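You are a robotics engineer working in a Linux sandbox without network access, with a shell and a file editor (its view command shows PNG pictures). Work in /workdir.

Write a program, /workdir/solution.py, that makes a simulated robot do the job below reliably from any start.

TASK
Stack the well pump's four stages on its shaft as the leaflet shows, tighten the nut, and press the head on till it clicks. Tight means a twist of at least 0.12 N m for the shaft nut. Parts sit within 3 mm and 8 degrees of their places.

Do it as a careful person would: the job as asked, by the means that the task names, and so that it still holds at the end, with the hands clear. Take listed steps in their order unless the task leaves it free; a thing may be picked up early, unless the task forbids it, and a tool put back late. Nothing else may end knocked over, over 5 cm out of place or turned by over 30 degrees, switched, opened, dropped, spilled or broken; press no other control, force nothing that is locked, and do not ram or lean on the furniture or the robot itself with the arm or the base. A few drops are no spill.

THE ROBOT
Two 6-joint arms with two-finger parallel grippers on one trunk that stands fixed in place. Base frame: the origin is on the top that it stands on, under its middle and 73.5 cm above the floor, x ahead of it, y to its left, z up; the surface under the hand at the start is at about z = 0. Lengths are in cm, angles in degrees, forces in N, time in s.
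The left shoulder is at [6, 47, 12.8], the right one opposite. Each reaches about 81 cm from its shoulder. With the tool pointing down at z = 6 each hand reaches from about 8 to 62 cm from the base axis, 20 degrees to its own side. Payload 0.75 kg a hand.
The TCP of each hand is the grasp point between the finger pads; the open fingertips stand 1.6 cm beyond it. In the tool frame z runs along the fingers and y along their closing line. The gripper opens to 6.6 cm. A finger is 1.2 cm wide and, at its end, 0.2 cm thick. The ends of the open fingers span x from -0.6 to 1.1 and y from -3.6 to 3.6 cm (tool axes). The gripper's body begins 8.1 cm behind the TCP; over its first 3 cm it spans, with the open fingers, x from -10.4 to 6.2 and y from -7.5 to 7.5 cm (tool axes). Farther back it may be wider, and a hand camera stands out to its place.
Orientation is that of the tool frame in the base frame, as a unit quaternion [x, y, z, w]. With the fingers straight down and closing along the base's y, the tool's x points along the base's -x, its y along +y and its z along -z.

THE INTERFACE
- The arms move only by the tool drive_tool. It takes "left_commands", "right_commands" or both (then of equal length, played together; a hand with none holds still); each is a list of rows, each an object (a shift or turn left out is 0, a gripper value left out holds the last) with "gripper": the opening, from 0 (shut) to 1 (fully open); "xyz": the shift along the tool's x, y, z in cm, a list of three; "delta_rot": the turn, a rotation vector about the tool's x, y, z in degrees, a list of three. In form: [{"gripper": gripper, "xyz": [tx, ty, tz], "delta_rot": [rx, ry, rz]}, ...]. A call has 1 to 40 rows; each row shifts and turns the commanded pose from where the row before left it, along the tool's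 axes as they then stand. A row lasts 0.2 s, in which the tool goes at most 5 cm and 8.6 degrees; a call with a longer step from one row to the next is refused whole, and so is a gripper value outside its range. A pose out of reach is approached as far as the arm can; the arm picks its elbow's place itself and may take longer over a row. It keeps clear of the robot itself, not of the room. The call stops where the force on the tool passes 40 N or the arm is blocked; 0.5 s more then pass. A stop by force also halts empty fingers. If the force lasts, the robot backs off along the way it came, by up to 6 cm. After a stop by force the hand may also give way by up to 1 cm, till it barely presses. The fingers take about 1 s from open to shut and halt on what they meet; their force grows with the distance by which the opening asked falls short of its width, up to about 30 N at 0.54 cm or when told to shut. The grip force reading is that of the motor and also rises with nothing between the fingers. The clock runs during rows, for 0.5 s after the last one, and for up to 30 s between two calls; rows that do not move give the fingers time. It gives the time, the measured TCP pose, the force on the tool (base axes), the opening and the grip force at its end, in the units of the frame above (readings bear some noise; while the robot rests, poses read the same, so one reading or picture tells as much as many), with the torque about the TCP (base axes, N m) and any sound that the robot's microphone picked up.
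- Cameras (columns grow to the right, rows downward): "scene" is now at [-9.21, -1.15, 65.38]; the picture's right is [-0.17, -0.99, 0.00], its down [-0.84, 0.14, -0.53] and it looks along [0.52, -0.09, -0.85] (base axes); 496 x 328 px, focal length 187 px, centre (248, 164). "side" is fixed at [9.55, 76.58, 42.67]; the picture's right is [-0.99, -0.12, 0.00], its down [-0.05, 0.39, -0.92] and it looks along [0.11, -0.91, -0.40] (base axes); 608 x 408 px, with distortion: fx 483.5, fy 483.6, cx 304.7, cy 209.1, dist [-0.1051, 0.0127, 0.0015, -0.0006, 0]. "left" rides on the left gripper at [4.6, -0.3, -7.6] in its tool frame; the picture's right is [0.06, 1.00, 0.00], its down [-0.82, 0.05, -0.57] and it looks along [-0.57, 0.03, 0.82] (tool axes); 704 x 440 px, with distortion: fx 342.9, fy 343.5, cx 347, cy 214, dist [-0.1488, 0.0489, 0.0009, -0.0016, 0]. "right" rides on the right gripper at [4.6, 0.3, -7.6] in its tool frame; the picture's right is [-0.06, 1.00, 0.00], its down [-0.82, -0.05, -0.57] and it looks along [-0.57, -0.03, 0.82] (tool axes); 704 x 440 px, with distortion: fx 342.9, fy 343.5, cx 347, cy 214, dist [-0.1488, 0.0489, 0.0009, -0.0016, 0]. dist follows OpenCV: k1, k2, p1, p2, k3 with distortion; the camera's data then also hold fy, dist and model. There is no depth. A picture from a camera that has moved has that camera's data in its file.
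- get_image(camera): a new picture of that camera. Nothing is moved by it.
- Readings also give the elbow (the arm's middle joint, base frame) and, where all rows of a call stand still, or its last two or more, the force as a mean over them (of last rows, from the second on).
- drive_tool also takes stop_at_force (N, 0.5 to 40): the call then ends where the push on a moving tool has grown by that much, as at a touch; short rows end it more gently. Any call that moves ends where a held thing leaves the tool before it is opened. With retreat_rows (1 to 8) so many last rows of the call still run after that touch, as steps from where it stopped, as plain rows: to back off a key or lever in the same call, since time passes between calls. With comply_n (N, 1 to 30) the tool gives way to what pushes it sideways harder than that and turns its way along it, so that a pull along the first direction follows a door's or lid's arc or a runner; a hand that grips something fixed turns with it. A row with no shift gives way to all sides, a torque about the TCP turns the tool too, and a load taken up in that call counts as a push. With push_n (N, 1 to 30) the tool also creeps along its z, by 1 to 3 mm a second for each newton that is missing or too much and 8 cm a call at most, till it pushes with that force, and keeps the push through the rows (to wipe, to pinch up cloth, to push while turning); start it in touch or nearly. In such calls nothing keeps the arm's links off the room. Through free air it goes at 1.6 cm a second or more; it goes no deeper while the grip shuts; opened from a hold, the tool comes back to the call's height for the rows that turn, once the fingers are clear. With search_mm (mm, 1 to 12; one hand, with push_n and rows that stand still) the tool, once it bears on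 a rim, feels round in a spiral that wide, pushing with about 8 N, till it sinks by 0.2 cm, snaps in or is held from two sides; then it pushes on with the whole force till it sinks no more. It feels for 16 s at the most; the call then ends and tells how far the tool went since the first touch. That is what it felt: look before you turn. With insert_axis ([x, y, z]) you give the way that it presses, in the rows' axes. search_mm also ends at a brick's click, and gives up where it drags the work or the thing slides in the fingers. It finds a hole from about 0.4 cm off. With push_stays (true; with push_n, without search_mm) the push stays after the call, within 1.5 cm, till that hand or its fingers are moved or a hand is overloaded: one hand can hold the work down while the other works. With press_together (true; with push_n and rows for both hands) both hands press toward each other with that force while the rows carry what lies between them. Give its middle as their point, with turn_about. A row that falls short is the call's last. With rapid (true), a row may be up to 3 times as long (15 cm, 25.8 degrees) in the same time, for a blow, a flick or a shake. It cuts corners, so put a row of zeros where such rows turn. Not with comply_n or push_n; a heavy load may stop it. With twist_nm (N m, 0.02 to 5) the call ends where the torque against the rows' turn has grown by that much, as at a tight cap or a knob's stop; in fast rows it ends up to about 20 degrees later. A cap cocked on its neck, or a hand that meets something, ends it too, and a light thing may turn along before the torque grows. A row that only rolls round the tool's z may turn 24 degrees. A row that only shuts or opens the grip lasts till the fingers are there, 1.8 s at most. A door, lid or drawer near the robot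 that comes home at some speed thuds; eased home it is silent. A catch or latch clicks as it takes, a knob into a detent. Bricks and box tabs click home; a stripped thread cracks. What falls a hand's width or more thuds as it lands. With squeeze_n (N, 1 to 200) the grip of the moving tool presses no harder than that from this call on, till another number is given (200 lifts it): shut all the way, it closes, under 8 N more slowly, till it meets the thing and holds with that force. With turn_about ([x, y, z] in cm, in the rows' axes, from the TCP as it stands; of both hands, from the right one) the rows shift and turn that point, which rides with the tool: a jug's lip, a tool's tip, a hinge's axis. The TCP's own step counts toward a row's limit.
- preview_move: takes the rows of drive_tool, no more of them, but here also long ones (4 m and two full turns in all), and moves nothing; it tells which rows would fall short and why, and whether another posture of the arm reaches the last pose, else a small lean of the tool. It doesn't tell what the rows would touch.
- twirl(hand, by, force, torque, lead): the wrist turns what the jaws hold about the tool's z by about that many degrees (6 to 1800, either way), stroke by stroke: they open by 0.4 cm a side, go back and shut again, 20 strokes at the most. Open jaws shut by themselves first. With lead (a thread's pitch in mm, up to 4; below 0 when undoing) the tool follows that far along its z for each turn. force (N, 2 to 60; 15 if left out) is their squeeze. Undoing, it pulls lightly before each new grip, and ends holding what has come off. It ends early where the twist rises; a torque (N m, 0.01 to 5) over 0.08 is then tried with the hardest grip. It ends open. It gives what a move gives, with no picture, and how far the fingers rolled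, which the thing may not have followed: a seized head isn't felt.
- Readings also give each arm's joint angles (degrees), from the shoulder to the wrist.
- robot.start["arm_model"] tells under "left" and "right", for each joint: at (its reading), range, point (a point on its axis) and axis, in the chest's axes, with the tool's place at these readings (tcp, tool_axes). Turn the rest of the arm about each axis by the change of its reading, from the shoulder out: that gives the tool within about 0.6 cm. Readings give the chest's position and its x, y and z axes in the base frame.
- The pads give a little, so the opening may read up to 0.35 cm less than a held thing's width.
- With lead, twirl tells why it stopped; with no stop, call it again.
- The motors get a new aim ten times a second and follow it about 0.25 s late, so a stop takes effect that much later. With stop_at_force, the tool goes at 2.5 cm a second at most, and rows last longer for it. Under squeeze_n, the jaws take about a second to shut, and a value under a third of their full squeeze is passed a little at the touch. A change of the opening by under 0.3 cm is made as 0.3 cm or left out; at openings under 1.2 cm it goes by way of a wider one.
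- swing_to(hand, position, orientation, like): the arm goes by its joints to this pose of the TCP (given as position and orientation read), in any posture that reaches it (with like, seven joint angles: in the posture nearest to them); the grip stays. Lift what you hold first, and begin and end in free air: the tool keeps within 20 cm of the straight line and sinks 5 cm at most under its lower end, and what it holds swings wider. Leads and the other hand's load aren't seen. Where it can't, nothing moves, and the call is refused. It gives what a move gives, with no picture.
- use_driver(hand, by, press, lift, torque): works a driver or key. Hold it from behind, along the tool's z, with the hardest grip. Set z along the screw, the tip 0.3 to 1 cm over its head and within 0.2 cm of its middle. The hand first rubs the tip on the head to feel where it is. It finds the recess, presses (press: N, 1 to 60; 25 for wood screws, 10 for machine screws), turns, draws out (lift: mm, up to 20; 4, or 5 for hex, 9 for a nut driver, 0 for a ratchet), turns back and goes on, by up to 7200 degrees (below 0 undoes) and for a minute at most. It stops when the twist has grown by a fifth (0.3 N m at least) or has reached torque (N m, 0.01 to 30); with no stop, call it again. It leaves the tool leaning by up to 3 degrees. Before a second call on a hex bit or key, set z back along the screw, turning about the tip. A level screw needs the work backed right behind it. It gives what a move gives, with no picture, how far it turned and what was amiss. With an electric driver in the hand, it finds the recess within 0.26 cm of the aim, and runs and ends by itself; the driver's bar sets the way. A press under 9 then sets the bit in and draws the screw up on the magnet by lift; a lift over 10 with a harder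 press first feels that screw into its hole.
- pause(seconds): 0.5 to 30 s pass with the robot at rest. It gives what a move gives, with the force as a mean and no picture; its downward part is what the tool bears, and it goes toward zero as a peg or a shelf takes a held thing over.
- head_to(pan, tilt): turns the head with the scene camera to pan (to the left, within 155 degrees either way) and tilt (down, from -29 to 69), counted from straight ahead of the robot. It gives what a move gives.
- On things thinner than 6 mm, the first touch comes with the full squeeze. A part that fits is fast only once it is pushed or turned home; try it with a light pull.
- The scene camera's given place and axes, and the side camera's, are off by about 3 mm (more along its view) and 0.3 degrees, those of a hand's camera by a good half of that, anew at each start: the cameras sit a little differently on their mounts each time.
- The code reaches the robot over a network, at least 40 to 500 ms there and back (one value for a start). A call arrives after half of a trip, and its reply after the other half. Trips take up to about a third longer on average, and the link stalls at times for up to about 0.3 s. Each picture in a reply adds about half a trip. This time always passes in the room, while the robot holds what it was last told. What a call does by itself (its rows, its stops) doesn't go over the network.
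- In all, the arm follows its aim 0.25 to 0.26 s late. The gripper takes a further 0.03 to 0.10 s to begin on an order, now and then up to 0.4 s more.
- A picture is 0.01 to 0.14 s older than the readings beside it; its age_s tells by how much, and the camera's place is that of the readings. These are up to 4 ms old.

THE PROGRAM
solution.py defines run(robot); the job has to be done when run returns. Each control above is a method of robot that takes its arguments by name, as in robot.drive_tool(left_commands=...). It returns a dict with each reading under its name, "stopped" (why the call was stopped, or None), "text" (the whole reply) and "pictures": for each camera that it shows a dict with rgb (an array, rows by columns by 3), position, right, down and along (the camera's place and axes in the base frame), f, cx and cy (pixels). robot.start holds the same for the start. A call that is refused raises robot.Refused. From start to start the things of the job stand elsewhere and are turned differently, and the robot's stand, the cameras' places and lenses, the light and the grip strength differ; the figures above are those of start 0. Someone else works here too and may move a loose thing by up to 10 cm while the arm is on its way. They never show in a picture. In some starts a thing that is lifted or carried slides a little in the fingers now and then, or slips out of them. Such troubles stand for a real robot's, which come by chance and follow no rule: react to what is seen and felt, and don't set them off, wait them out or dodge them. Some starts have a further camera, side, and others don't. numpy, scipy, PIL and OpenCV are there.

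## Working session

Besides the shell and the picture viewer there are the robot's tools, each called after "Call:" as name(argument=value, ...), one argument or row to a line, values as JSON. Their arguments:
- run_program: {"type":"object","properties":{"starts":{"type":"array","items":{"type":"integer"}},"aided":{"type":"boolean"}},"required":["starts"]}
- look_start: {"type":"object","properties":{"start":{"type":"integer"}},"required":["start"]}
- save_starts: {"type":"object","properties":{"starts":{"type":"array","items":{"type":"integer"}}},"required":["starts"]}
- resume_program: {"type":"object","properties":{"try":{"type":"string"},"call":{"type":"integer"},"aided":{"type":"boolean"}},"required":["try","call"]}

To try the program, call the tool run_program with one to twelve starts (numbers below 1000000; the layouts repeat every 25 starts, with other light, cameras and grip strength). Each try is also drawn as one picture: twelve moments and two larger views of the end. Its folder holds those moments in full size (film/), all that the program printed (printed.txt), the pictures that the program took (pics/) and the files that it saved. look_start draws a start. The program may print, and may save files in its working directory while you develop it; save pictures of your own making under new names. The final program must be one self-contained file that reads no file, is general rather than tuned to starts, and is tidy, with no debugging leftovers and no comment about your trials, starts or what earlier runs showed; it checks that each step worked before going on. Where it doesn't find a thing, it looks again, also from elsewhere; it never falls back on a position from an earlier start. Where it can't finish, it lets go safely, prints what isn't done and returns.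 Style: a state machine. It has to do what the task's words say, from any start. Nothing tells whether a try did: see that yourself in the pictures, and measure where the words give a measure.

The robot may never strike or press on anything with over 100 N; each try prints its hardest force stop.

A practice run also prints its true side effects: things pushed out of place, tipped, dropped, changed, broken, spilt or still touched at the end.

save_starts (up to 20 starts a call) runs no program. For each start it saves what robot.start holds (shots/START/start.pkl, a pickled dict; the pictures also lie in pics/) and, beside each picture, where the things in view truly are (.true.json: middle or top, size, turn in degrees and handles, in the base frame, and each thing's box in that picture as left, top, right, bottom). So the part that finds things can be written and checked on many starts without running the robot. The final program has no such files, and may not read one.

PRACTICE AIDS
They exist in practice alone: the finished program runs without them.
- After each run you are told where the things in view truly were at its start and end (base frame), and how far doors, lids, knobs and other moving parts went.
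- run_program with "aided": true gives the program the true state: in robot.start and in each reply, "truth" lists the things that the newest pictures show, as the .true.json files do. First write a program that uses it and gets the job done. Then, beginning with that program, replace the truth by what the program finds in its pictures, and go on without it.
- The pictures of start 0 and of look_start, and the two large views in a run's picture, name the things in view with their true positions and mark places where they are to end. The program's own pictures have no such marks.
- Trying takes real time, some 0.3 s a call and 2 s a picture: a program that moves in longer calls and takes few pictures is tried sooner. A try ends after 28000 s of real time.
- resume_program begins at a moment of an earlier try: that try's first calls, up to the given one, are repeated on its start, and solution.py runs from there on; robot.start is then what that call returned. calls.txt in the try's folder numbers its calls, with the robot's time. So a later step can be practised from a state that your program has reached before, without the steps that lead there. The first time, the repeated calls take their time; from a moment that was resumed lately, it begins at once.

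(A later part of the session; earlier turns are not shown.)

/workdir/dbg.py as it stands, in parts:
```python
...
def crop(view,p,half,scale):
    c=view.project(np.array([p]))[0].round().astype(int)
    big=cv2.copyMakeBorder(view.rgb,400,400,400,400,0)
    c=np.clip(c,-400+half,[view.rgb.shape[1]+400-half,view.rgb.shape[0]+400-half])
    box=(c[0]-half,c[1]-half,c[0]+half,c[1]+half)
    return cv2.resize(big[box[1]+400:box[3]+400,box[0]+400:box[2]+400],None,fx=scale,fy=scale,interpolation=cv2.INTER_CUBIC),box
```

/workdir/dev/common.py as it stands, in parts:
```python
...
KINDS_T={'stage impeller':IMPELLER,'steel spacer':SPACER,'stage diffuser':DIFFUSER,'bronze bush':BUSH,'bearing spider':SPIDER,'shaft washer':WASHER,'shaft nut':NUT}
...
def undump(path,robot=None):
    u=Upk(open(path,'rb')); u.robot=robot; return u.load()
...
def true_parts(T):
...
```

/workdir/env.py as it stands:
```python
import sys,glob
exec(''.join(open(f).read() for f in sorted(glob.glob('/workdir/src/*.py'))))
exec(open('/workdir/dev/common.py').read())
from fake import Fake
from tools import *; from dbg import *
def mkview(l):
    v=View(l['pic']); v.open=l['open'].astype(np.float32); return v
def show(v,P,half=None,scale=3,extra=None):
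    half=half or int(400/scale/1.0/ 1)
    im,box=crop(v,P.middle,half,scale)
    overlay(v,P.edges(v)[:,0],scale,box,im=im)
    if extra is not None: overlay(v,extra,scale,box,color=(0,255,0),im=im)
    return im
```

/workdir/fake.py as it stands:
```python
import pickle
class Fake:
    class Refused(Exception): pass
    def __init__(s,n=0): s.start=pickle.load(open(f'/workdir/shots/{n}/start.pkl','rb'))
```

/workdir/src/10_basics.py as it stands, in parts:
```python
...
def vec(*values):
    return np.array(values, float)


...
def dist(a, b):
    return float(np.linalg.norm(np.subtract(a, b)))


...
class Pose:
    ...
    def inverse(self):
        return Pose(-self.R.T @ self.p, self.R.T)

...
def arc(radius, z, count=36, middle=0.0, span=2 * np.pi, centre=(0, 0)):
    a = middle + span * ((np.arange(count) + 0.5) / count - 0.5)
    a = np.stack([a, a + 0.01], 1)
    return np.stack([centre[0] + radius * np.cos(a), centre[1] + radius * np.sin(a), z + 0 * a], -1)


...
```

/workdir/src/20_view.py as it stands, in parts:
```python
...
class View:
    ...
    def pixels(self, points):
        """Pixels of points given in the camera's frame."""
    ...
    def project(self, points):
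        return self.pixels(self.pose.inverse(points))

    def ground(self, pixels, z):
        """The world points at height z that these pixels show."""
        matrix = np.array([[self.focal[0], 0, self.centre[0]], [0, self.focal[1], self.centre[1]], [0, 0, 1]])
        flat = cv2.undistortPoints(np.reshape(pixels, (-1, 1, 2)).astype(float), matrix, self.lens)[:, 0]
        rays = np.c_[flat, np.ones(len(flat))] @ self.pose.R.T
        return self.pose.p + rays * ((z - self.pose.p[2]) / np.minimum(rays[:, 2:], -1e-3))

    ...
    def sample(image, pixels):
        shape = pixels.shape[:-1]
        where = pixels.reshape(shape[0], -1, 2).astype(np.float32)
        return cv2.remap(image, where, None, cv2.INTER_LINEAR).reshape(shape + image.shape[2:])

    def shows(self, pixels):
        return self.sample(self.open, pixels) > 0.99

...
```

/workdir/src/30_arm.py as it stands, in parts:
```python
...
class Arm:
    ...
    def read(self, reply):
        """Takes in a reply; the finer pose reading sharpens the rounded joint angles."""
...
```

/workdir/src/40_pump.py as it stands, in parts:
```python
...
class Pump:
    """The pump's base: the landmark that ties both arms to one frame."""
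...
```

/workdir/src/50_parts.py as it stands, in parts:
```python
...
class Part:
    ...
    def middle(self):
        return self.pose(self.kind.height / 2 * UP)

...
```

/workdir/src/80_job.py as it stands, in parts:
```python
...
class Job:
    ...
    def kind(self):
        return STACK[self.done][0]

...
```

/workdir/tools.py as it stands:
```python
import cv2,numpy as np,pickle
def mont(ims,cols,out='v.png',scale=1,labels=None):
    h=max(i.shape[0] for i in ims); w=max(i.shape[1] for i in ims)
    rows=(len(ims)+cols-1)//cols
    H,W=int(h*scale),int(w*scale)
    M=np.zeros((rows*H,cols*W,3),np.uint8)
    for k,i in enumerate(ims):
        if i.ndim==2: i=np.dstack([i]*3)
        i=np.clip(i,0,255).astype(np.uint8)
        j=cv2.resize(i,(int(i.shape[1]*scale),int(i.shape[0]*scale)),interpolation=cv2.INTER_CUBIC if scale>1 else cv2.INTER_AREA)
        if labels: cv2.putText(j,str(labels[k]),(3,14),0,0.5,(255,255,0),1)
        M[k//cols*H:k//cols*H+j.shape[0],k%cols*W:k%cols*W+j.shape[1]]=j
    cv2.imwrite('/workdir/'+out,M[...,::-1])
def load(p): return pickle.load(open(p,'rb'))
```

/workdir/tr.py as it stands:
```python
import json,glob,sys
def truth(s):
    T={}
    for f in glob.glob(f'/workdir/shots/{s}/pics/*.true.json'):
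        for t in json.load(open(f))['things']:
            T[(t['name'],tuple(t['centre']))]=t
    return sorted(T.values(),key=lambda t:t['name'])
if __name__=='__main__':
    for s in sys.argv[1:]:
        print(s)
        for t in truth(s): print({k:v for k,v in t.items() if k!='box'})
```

Call:
resume_program(
  try="017_start0",
  call=404,
  aided=true,
)

```text
start 0: the program ran to its end; ended at 804 s after 60 calls; force stops 0; side effects: none; picture: runs/022_start0/film.png
truly, at the start (base frame, cm): stage impeller middle [25.2, 4.0, 2.4], turned -90.0 degrees; steel spacer middle [46.8, -2.2, 1.8], turned -55.0 degrees; stage diffuser middle [15.7, -31.3, 2.0], turned 87.0 degrees; stage impeller middle [25.2, 13.2, 2.4], turned -78.0 degrees; steel spacer middle [45.4, 10.1, 1.8], turned -84.0 degrees; stage diffuser middle [20.9, -15.3, 2.6], turned -47.0 degrees; stage impeller middle [34.4, 4.0, 2.4], turned -66.0 degrees; steel spacer middle [44.7, -7.5, 1.8], turned 57.0 degrees; stage diffuser middle [34.5, -38.9, 2.6], turned -98.0 degrees; stage impeller middle [34.4, 13.2, 2.4], turned -54.0 degrees; steel spacer middle [47.7, 21.4, 1.8], turned 51.0 degrees; stage diffuser middle [46.6, -43.0, 2.6], turned 53.0 degrees; bronze bush middle [15.8, 21.6, 0.8], turned -61.0 degrees; bearing spider middle [47.1, -21.1, 2.5], turned -9.0 degrees; shaft washer middle [32.2, 21.5, 2.1], turned -90.0 degrees; shaft nut middle [24.9, -24.2, 2.0], turned -24.0 degrees
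truly, at the end (base frame, cm): stage diffuser middle [35.3, -10.1, 13.7], turned 46.0 degrees; stage diffuser middle [35.3, -10.0, 6.6], turned -35.0 degrees; stage diffuser middle [35.3, -10.0, 11.3], turned -77.0 degrees; stage diffuser middle [35.3, -10.0, 9.0], turned 93.0 degrees; bronze bush middle [35.2, -10.0, 16.0], turned -104.0 degrees; bearing spider middle [35.3, -10.0, 16.0], turned -1.0 degrees; shaft washer middle [35.2, -10.0, 16.9], turned -150.0 degrees; shaft nut middle [24.9, -24.2, 2.0], turned -24.0 degrees; discharge head middle [35.3, -10.0, 18.8], turned 30.0 degrees; pump shaft stand middle [35.2, -10.0, 9.7], turned -90.0 degrees; well pump kit board middle [35.2, -10.0, 2.2], turned -90.0 degrees; well pump leaflet middle [63.8, -8.9, 13.3], turned -89.0 degrees
, -1.6, 1.4]
      down foot [-0.05  0.05 17.53] tilt 6.3 F [-3.1, 5.8, -1.0]
   hover -0.08 foot [-0.17  0.17 18.7 ] tilt 10.5 F [0.6, -1.6, 1.6]
      down foot [-0.03  0.04 17.52] tilt 6.6 F [-3.0, 5.9, 0.6]
   hover 0.00 foot [-0.05  0.15 18.57] tilt 10.9 F [1.8, -2.3, -0.8]
      down foot [-0.02  0.03 17.71] tilt 6.3 F [-3.4, 8.0, -1.2]
   TRUTH washer [('spider', [35.3, -9.9, 16.0], -2.0, 0), ('washer', [35.3, -10.1, 17.7], -150.0, 2), ('e head', [36.2, -24.6, 3.3], 8.0, 0)]
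[430] t=0 real=400 release 14
[433] t=755 real=413 check 14
  seated [ 0.05  0.04 16.79] 0.49
   washer left mid [35.25 -9.96 16.89] yaw -150 tilt 1.1 sup 0.49 truth [35.2, -10.0, 16.9] yaw -151.0 tilt 0 tooltilt 32 
[434] t=0 real=415 choose 16
[435] t=760 real=420 inspect 16
   head right mid [ 36.25 -24.55   3.22] yaw -21 tilt 0.2 sup 0.84 truth [36.2, -24.6, 3.3] yaw 8.0 tilt 0 tooltilt 16 
[439] t=0 real=431 pick 16
   open 3.55 force 29.5 pad in part [0.02 0.03 2.94]
[445] t=777 real=446 carry 16
[446] t=781 real=459 line_up 16
   head right mid [ 35.07 -10.    22.52] yaw -0 tilt 0.1 sup 0.86 truth [35.1, -10.0, 22.5] yaw 29.0 tilt 0 tooltilt 16 ('axis', array([0., 0., 0.]))
[447] t=0 real=462 lower 16
   hover foot [-0.06  0.02 17.73] tilt 0.7 F [3.3, 3.1, -0.4]
   head down foot [-0.02  0.05 17.25] tilt 0.3 F [3.1, 3.0, 5.5]
[453] t=789 real=534 press 16
   push 5 lat [ 0.4 -0.6  0. ] top [-0.04 -0.01 20.2 ] foot [-0.01  0.   17.2 ] tilt 0.6 F [-1.3, 2.8, 6.9]
   push 8 lat [ 1.  -0.5  0. ] top [-0.03 -0.09 20.07] foot [ 0.   -0.11 17.07] tilt 0.7 F [-3.4, 0.7, 8.2]
   push 11 lat [1.4 0.9 0. ] top [-0.03 -0.09 20.04] foot [-0.   -0.11 17.04] tilt 0.7 F [-1.7, 2.9, 11.2]
   push 14 lat [1.9 2.2 0. ] top [-0.01 -0.12 19.96] foot [ 0.01 -0.13 16.96] tilt 0.4 F [-0.9, -0.1, 14.7]
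   !call 458 drive_tool None | t: 797.9 left_position: [29.7, 51.54, 25.15] left_orientation: [-0.077, 0.996, 0.01, 0.032] left_ft_force: [1.5, -0.6, -0.4] left_ | ['heard: snap']
   push 17 lat [2.1 3.9 0. ] top [ 0.02 -0.03 19.69] foot [ 0.03 -0.05 16.69] tilt 0.3 F [1.5, -1.8, 16.4] ['heard: snap'] {'stopped': None, 't': 797.9, 'heard': 'snap'}
   TRUTH end [('spider', [35.3, -10.1, 16.0], -1.0, 0), ('washer', [35.2, -10.1, 16.9], -150.0, 0), ('e head', [35.2, -10.1, 18.8], 30.0, 0)]
[460] t=800 real=704 release 16
[463] t=804 real=731 check 16
  seated [ 0.05 -0.04 16.7 ] 0.8
   head right mid [ 35.24 -10.04  18.75] yaw 0 tilt 0.3 sup 0.80 truth [35.3, -10.0, 18.8] yaw 30.0 tilt 0 tooltilt 16
```

```bash
cd /workdir; head -c 3500 runs/022_start0/printed.txt
```

```text
[404] t=685 real=0 lower 14
[ 0.50342354 -0.86403978  0.        ] [ 0.86403978  0.50342354 -0.        ] [ 0.33534725 -0.58617776 -0.73752143] [ 0.26570937 -0.46665634 -0.84358188]
   hover 0.00 foot [-0.04  0.19 18.75] tilt 10.7 F [1.8, -2.4, 0.8]
      down foot [-0.06  0.05 17.5 ] tilt 6.2 F [-3.9, 9.1, -1.0]
   hover 0.15 foot [ 0.01  0.3  18.52] tilt 10.4 F [0.9, -2.6, 1.5]
      down foot [ 0.17 -0.1  18.3 ] tilt 7.4 F [-1.1, 5.4, 1.2]
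   hover -0.15 foot [-0.24 -0.02 18.86] tilt 11.0 F [1.4, -2.5, 0.4]
      down foot [-0.06 -0.22 18.29] tilt 7.3 F [-2.5, 3.7, 1.6]
   hover 0.08 foot [ 0.03  0.22 18.6 ] tilt 10.6 F [0.2, -1.6, 1.4]
      down foot [-0.05  0.05 17.53] tilt 6.3 F [-3.1, 5.8, -1.0]
   hover -0.08 foot [-0.17  0.17 18.7 ] tilt 10.5 F [0.6, -1.6, 1.6]
      down foot [-0.03  0.04 17.52] tilt 6.6 F [-3.0, 5.9, 0.6]
   hover 0.00 foot [-0.05  0.15 18.57] tilt 10.9 F [1.8, -2.3, -0.8]
      down foot [-0.02  0.03 17.71] tilt 6.3 F [-3.4, 8.0, -1.2]
   TRUTH washer [('spider', [35.3, -9.9, 16.0], -2.0, 0), ('washer', [35.3, -10.1, 17.7], -150.0, 2), ('e head', [36.2, -24.6, 3.3], 8.0, 0)]
[430] t=0 real=400 release 14
[433] t=755 real=413 check 14
  seated [ 0.05  0.04 16.79] 0.49
   washer left mid [35.25 -9.96 16.89] yaw -150 tilt 1.1 sup 0.49 truth [35.2, -10.0, 16.9] yaw -151.0 tilt 0 tooltilt 32 
[434] t=0 real=415 choose 16
[435] t=760 real=420 inspect 16
   head right mid [ 36.25 -24.55   3.22] yaw -21 tilt 0.2 sup 0.84 truth [36.2, -24.6, 3.3] yaw 8.0 tilt 0 tooltilt 16 
[439] t=0 real=431 pick 16
   open 3.55 force 29.5 pad in part [0.02 0.03 2.94]
[445] t=777 real=446 carry 16
[446] t=781 real=459 line_up 16
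   head right mid [ 35.07 -10.    22.52] yaw -0 tilt 0.1 sup 0.86 truth [35.1, -10.0, 22.5] yaw 29.0 tilt 0 tooltilt 16 ('axis', array([0., 0., 0.]))
[447] t=0 real=462 lower 16
   hover foot [-0.06  0.02 17.73] tilt 0.7 F [3.3, 3.1, -0.4]
   head down foot [-0.02  0.05 17.25] tilt 0.3 F [3.1, 3.0, 5.5]
[453] t=789 real=534 press 16
   push 5 lat [ 0.4 -0.6  0. ] top [-0.04 -0.01 20.2 ] foot [-0.01  0.   17.2 ] tilt 0.6 F [-1.3, 2.8, 6.9]
   push 8 lat [ 1.  -0.5  0. ] top [-0.03 -0.09 20.07] foot [ 0.   -0.11 17.07] tilt 0.7 F [-3.4, 0.7, 8.2]
   push 11 lat [1.4 0.9 0. ] top [-0.03 -0.09 20.04] foot [-0.   -0.11 17.04] tilt 0.7 F [-1.7, 2.9, 11.2]
   push 14 lat [1.9 2.2 0. ] top [-0.01 -0.12 19.96] foot [ 0.01 -0.13 16.96] tilt 0.4 F [-0.9, -0.1, 14.7]
   !call 458 drive_tool None | t: 797.9 left_position: [29.7, 51.54, 25.15] left_orientation: [-0.077, 0.996, 0.01, 0.032] left_ft_force: [1.5, -0.6, -0.4] left_ | ['heard: snap']
   push 17 lat [2.1 3.9 0. ] top [ 0.02 -0.03 19.69] foot [ 0.03 -0.05 16.69] tilt 0.3 F [1.5, -1.8, 16.4] ['heard: snap'] {'stopped': None, 't': 797.9, 'heard': 'snap'}
   TRUTH end [('spider', [35.3, -10.1, 16.0], -1.0, 0), ('washer', [35.2, -10.1, 16.9], -150.0, 0), ('e head', [35.2, -10.1, 18.8], 30.0, 0)]
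[460] t=800 real=704 release 16
[463] t=804 real=731 check 16
  seated [ 0.05 -0.04 16.7 ] 0.8
   head right mid [ 35.24 -10.04  18.75] yaw 0 tilt 0.3 sup 0.80 truth [35.3, -10.0, 18.8] yaw 30.0 tilt 0 tooltilt 16 
```

```bash
cd /workdir
cat > /tmp/a.py <<'E'
exec(open('/workdir/env.py').read())
ims=[]
for s in (2,7,14,10):
    L=[l for l in undump(f'runs/019_start{s}/log.pkl') if l['state']=='survey']
    P=L[0]['pump']
    X,Y=np.meshgrid(np.arange(23,-24,-0.1),np.arange(46,-46,-0.1),indexing='ij'); G=P(np.stack([X,Y,X*0+1.8],-1))
    best=np.zeros(X.shape); out=np.zeros(X.shape+(3,),np.uint8)
    for l in L:
        v=mkview(l); k=v.pose.inverse(G); px=v.pixels(k); ok=v.shows(px)&(np.abs(k[...,0]/k[...,2])<1.3)&(np.abs(k[...,1]/k[...,2])<0.8)
        r=v.pose.p-G; d=np.linalg.norm(r,axis=-1); q=ok*r[...,2]/d**2
        m=q>best; out[m]=v.sample(v.rgb,px)[m]; best=np.maximum(best,q)
    ims.append(out)
mont(ims,2)
E
python3 /tmp/a.py
```

```text
(no output)
```

View /workdir/v.png

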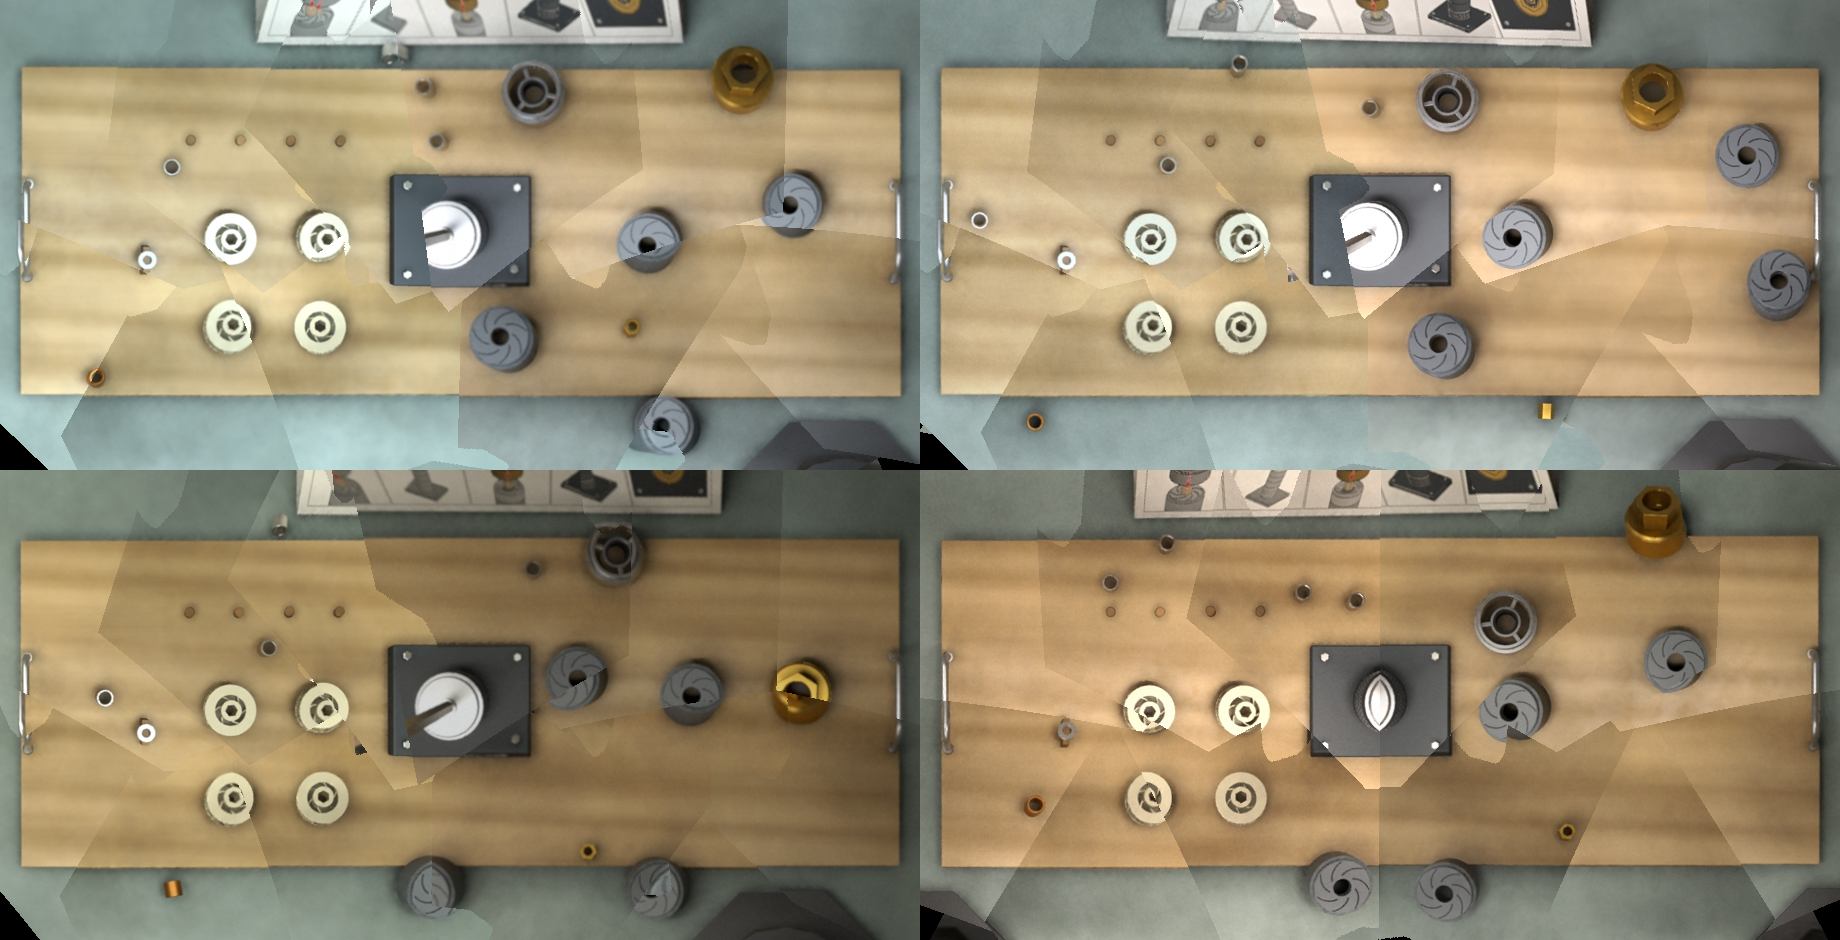

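```bash
cd /workdir; cat > src/55_search.py <<'E'
# ---------------------------------------------------------------- finding parts

CELL, SEARCH_LEVEL = 0.1, 3.0   # grid and height of the top view in which parts are sought


def ring_kernel(inner, outer):
    x, y = np.meshgrid(*2 * [np.arange(-int(outer / CELL), int(outer / CELL) + 1) * CELL], indexing="ij")
    ring = (inner <= np.hypot(x, y)) & (np.hypot(x, y) <= outer)
    return (ring * np.exp(2j * np.arctan2(y, x)) / ring.sum()).astype(np.complex64)


def round_things(view, pump):
    """Places in a picture that look round: each with a pixel, whether it is large, and its colour."""
    x, y = np.meshgrid(np.arange(-28, 23, CELL), np.arange(-54, 54, CELL), indexing="ij")
    local = view.pose.inverse(pump.pose(np.stack([x, y, np.full_like(x, SEARCH_LEVEL)], -1))).astype(np.float32)
    pixels = view.pixels(local)
    shown = view.shows(pixels) & (np.linalg.norm(local, axis=-1) < 2.2 * np.minimum(local[..., 2], 20))
    top = np.log(view.sample(view.light, pixels) + 0.04)
    soft = cv2.GaussianBlur(top, (0, 0), 1.0)
    slope = cv2.Scharr(soft, -1, 0, 1) + 1j * cv2.Scharr(soft, -1, 1, 0)
    grain = shown * (slope ** 2).sum(2) / ((np.abs(slope) ** 2).sum(2) + 1.0)
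    tint = np.dstack([top[..., 0] - top[..., 1], top[..., 1] - top[..., 2], top[..., 1]])
    found = []
    for large, rim, face, apart in ((True, (2.35, 3.05), (1.3, 2.3), 41), (False, (0.5, 1.0), (0.4, 0.8), 17)):
        kernel = ring_kernel(*rim)
        roundness = sum(cv2.filter2D(part(grain).astype(np.float32), -1, part(kernel)) for part in (np.real, np.imag))
        colour = cv2.filter2D(tint, -1, np.abs(ring_kernel(*face)))
        peaks = shown & (roundness > 0.2) & (roundness == cv2.dilate(roundness, np.ones((apart, apart))))
        found += [(pixels[i, j], large, colour[i, j], roundness[i, j]) for i, j in np.argwhere(peaks)]
    return found
E
cat > det0.py <<'E'
exec(open('/workdir/env.py').read())
from tr import truth
import collections
Y0={s:y for y,ss in {-15:(14,22),-10:(0,1,2,3,5,7,9,17,20,21,23,24),-5:(16,),0:(4,8,10,11,12,13,15,18),5:(6,19)}.items() for s in ss}
def all_truth(LL,s):
    T={}
    for t in [t for l in LL for t in l['truth'] or []]:
        if t['name'] in KINDS_T or t['name']=='discharge head': T[t['name'],tuple(np.round(t['centre']))]=t
    P=true_parts(T.values()); off=LL[-1]['pump']*Pose(-vec(35.2,Y0[s%25],0))
    for p in P: p.pose=off*p.pose
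    return P
if __name__=='__main__':
  S=collections.defaultdict(list); t0=time.time()
  for s in (2,7,14,10):
    LL=undump(f'runs/019_start{s}/log.pkl'); L=[l for l in LL if l['state']=='survey']; P=all_truth(LL,s); pump=Pump(L[0]['pump'])
    best={id(p):0 for p in P}
    for l in L:
        v=mkview(l)
        for px,large,c,r in round_things(v,pump):
            d=[dist(v.ground(px,p.middle[2]+p.kind.height/2*(not p.lying))[0][:2],p.middle[:2]) +99*((p.kind.radius>2)!=large) for p in P]; k=np.argmin(d)
            if d[k]<1.0+large*0.5: S[P[k].kind.name+'L'*P[k].lying].append(np.r_[c,r,d[k]]); best[id(P[k])]=max(best[id(P[k])],r)
            else: S['false%d'%large].append(np.r_[c,r,0])
    print(s,len(P),[(p.kind.name,round(float(best[id(p)]),2)) for p in P if best[id(p)]<0.4])
  print(time.time()-t0)
  for k,a in S.items():
    a=np.array(a); print(k,len(a),*[np.percentile(a[:,i],[3,50,97]).round(2) for i in range(5)])
E
python3 det0.py
```

```text
Traceback (most recent call last):
  File "/workdir/det0.py", line 21, in <module>
    if d[k]<1.0+large*0.5: S[P[k].kind.name+'L'*P[k].lying].append(np.r_[c,r,d[k]]); best[id(P[k])]=max(best[id(P[k])],r)
                                            ~~~^~~~~~~~~~~
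TypeError: can't multiply sequence by non-int of type 'numpy.bool'
```

```bash
cd /workdir; sed -i "s/'L'\*P\[k\].lying/'L'*int(P[k].lying)/" det0.py; python3 det0.py
```

```text
2 16 [('diffuser', 0.0), ('spacer', 0.38)]
7 16 []
14 16 [('diffuser', 0.23)]
10 16 []
25.15522027015686
diffuser 40 [-0.1  -0.01  0.02] [-0.06  0.01  0.03] [-1.46 -0.83 -0.68] [0.31 0.54 0.61] [0.05 0.22 1.33]
false1 303 [-0.1   0.07  0.25] [-0.04  0.15  0.72] [-1.6  -0.8  -0.46] [0.2  0.24 0.52] [0. 0. 0.]
spider 8 [0.   0.09 0.12] [0.08 0.15 0.2 ] [-1.58 -1.55 -1.37] [0.52 0.67 0.71] [0.09 0.37 0.66]
false0 1551 [-0.09  0.04  0.33] [-0.05  0.1   0.85] [-1.91 -0.87 -0.36] [0.2  0.25 0.87] [0. 0. 0.]
spacer 35 [0.01 0.1  0.17] [0.07 0.18 0.26] [-1.34 -1.08 -0.73] [0.54 0.66 0.85] [0.01 0.12 0.29]
spacerL 10 [-0.07 -0.02  0.01] [0.04 0.11 0.15] [-1.16 -0.95 -0.74] [0.26 0.36 0.43] [0.27 0.6  0.9 ]
impeller 60 [-0.03  0.02  0.1 ] [0.03 0.13 0.21] [-1.31 -0.37 -0.26] [0.36 0.58 0.67] [0.14 0.47 1.43]
washer 7 [-0.03  0.01  0.09] [0.01 0.06 0.14] [-0.77 -0.66 -0.2 ] [0.64 0.66 0.89] [0.09 0.11 0.3 ]
bush 6 [0.1  0.27 0.43] [0.3  0.52 0.65] [-1.58 -1.29 -0.84] [0.68 0.85 0.93] [0.05 0.11 0.15]
nut 9 [0.16 0.22 0.29] [0.57 0.66 0.71] [-1.15 -0.98 -0.79] [0.64 0.69 0.78] [0.02 0.13 0.26]
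nutL 4 [0.1  0.11 0.16] [0.41 0.45 0.62] [-1.2  -1.1  -0.91] [0.5  0.61 0.64] [0.08 0.7  0.78]
bushL 1 [0.22 0.22 0.22] [0.49 0.49 0.49] [-0.9 -0.9 -0.9] [0.53 0.53 0.53] [0.41 0.41 0.41]
```

```bash
cd /workdir; cat > /tmp/a.py <<'E'
exec(open('/workdir/det0.py').read().split("if __name__")[0])
S=collections.defaultdict(list); ims=[]
for s in (2,7,14,10):
    LL=undump(f'runs/019_start{s}/log.pkl'); L=[l for l in LL if l['state']=='survey']; P=all_truth(LL,s); pump=Pump(L[0]['pump'])
    items=[(p.kind.name+'L'*int(p.lying),p.middle,p.kind.radius) for p in P]+[('peg',pump.pose(vec(8.8,y,1.5)),0.8) for y in (12,17,22,27)]+[('wood',pump.pose(vec(-12,40,1.2)),0.8),('wood',pump.pose(vec(12,33,1.2)),0.8)]
    items+=[('head',pump.pose(vec(*{2:(15,-28.3),7:(13.7,-27.2),14:(0.8,-34.2),10:(17,-27.5)}[s],3.3)),3)]
    for l in L:
        v=mkview(l)
        for n,m,r in items:
            px=v.project(m+np.concatenate([arc(q*r,0,24)[:,0] for q in (0.3,0.5,0.7,0.9)]))
            if not v.shows(px).all() or dist(v.pose.p,m)>38: continue
            c=np.log(v.sample(v.light,px)+0.04); a,b=c[:,0]-c[:,1],c[:,1]-c[:,2]; o=np.argsort(a+b)
            hi,lo=o[-24:],o[:24]
            S[n].append([(a+b)[hi].mean(),(a-0.5*b)[hi].mean(),(a+b)[lo].mean(),np.percentile(c[:,1],75)])
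            if n in('bush','bushL','nut','nutL','spacerL') and len(ims)<48: ims.append(crop(v,m,16,4)[0])
for k,a in S.items():
    a=np.array(a); print(k,len(a),*[np.percentile(a[:,i],[0,50,100]).round(2) for i in range(4)])
mont(ims,12)
E
python3 /tmp/a.py
```

```text
spacer 26 [0.2  0.53 0.63] [-0.04  0.01  0.07] [0.01 0.22 0.37] [-1.32 -0.98 -0.7 ]
diffuser 21 [-0.02  0.09  0.2 ] [-0.07  0.    0.03] [-0.17 -0.04  0.02] [-0.95 -0.76 -0.63]
spacerL 4 [0.03 0.13 0.18] [-0.07 -0.04 -0.01] [-0.    0.08  0.12] [-0.84 -0.76 -0.69]
peg 22 [0.46 0.63 0.74] [-0.02  0.03  0.1 ] [0.3  0.42 0.52] [-1.01 -0.78 -0.63]
impeller 29 [0.13 0.25 0.43] [-0.1  -0.07  0.  ] [0.   0.12 0.27] [-0.38 -0.24 -0.15]
wood 16 [0.35 0.47 0.59] [-0.05 -0.02  0.04] [0.33 0.44 0.56] [-0.86 -0.58 -0.47]
washer 7 [0.14 0.35 0.6 ] [-0.01  0.03  0.09] [-0.04 -0.    0.18] [-0.77 -0.63 -0.13]
bush 5 [0.59 0.95 1.34] [-0.01  0.04  0.1 ] [-0.07  0.21  0.49] [-1.17 -0.92 -0.73]
spider 4 [0.29 0.36 0.49] [0.01 0.03 0.05] [-0.02  0.05  0.08] [-1.13 -1.04 -0.9 ]
head 3 [1.09 1.14 2.03] [-0.34 -0.12 -0.08] [0.31 0.38 1.11] [-1.34 -1.24 -1.1 ]
nut 6 [0.95 1.3  1.57] [-0.17 -0.13 -0.09] [0.61 0.77 0.8 ] [-0.95 -0.82 -0.75]
nutL 2 [0.98 0.99 0.99] [-0.17 -0.16 -0.15] [0.5  0.57 0.63] [-0.48 -0.35 -0.22]
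bushL 1 [1.16 1.16 1.16] [-0.01 -0.01 -0.01] [0.75 0.75 0.75] [-0.59 -0.59 -0.59]
```

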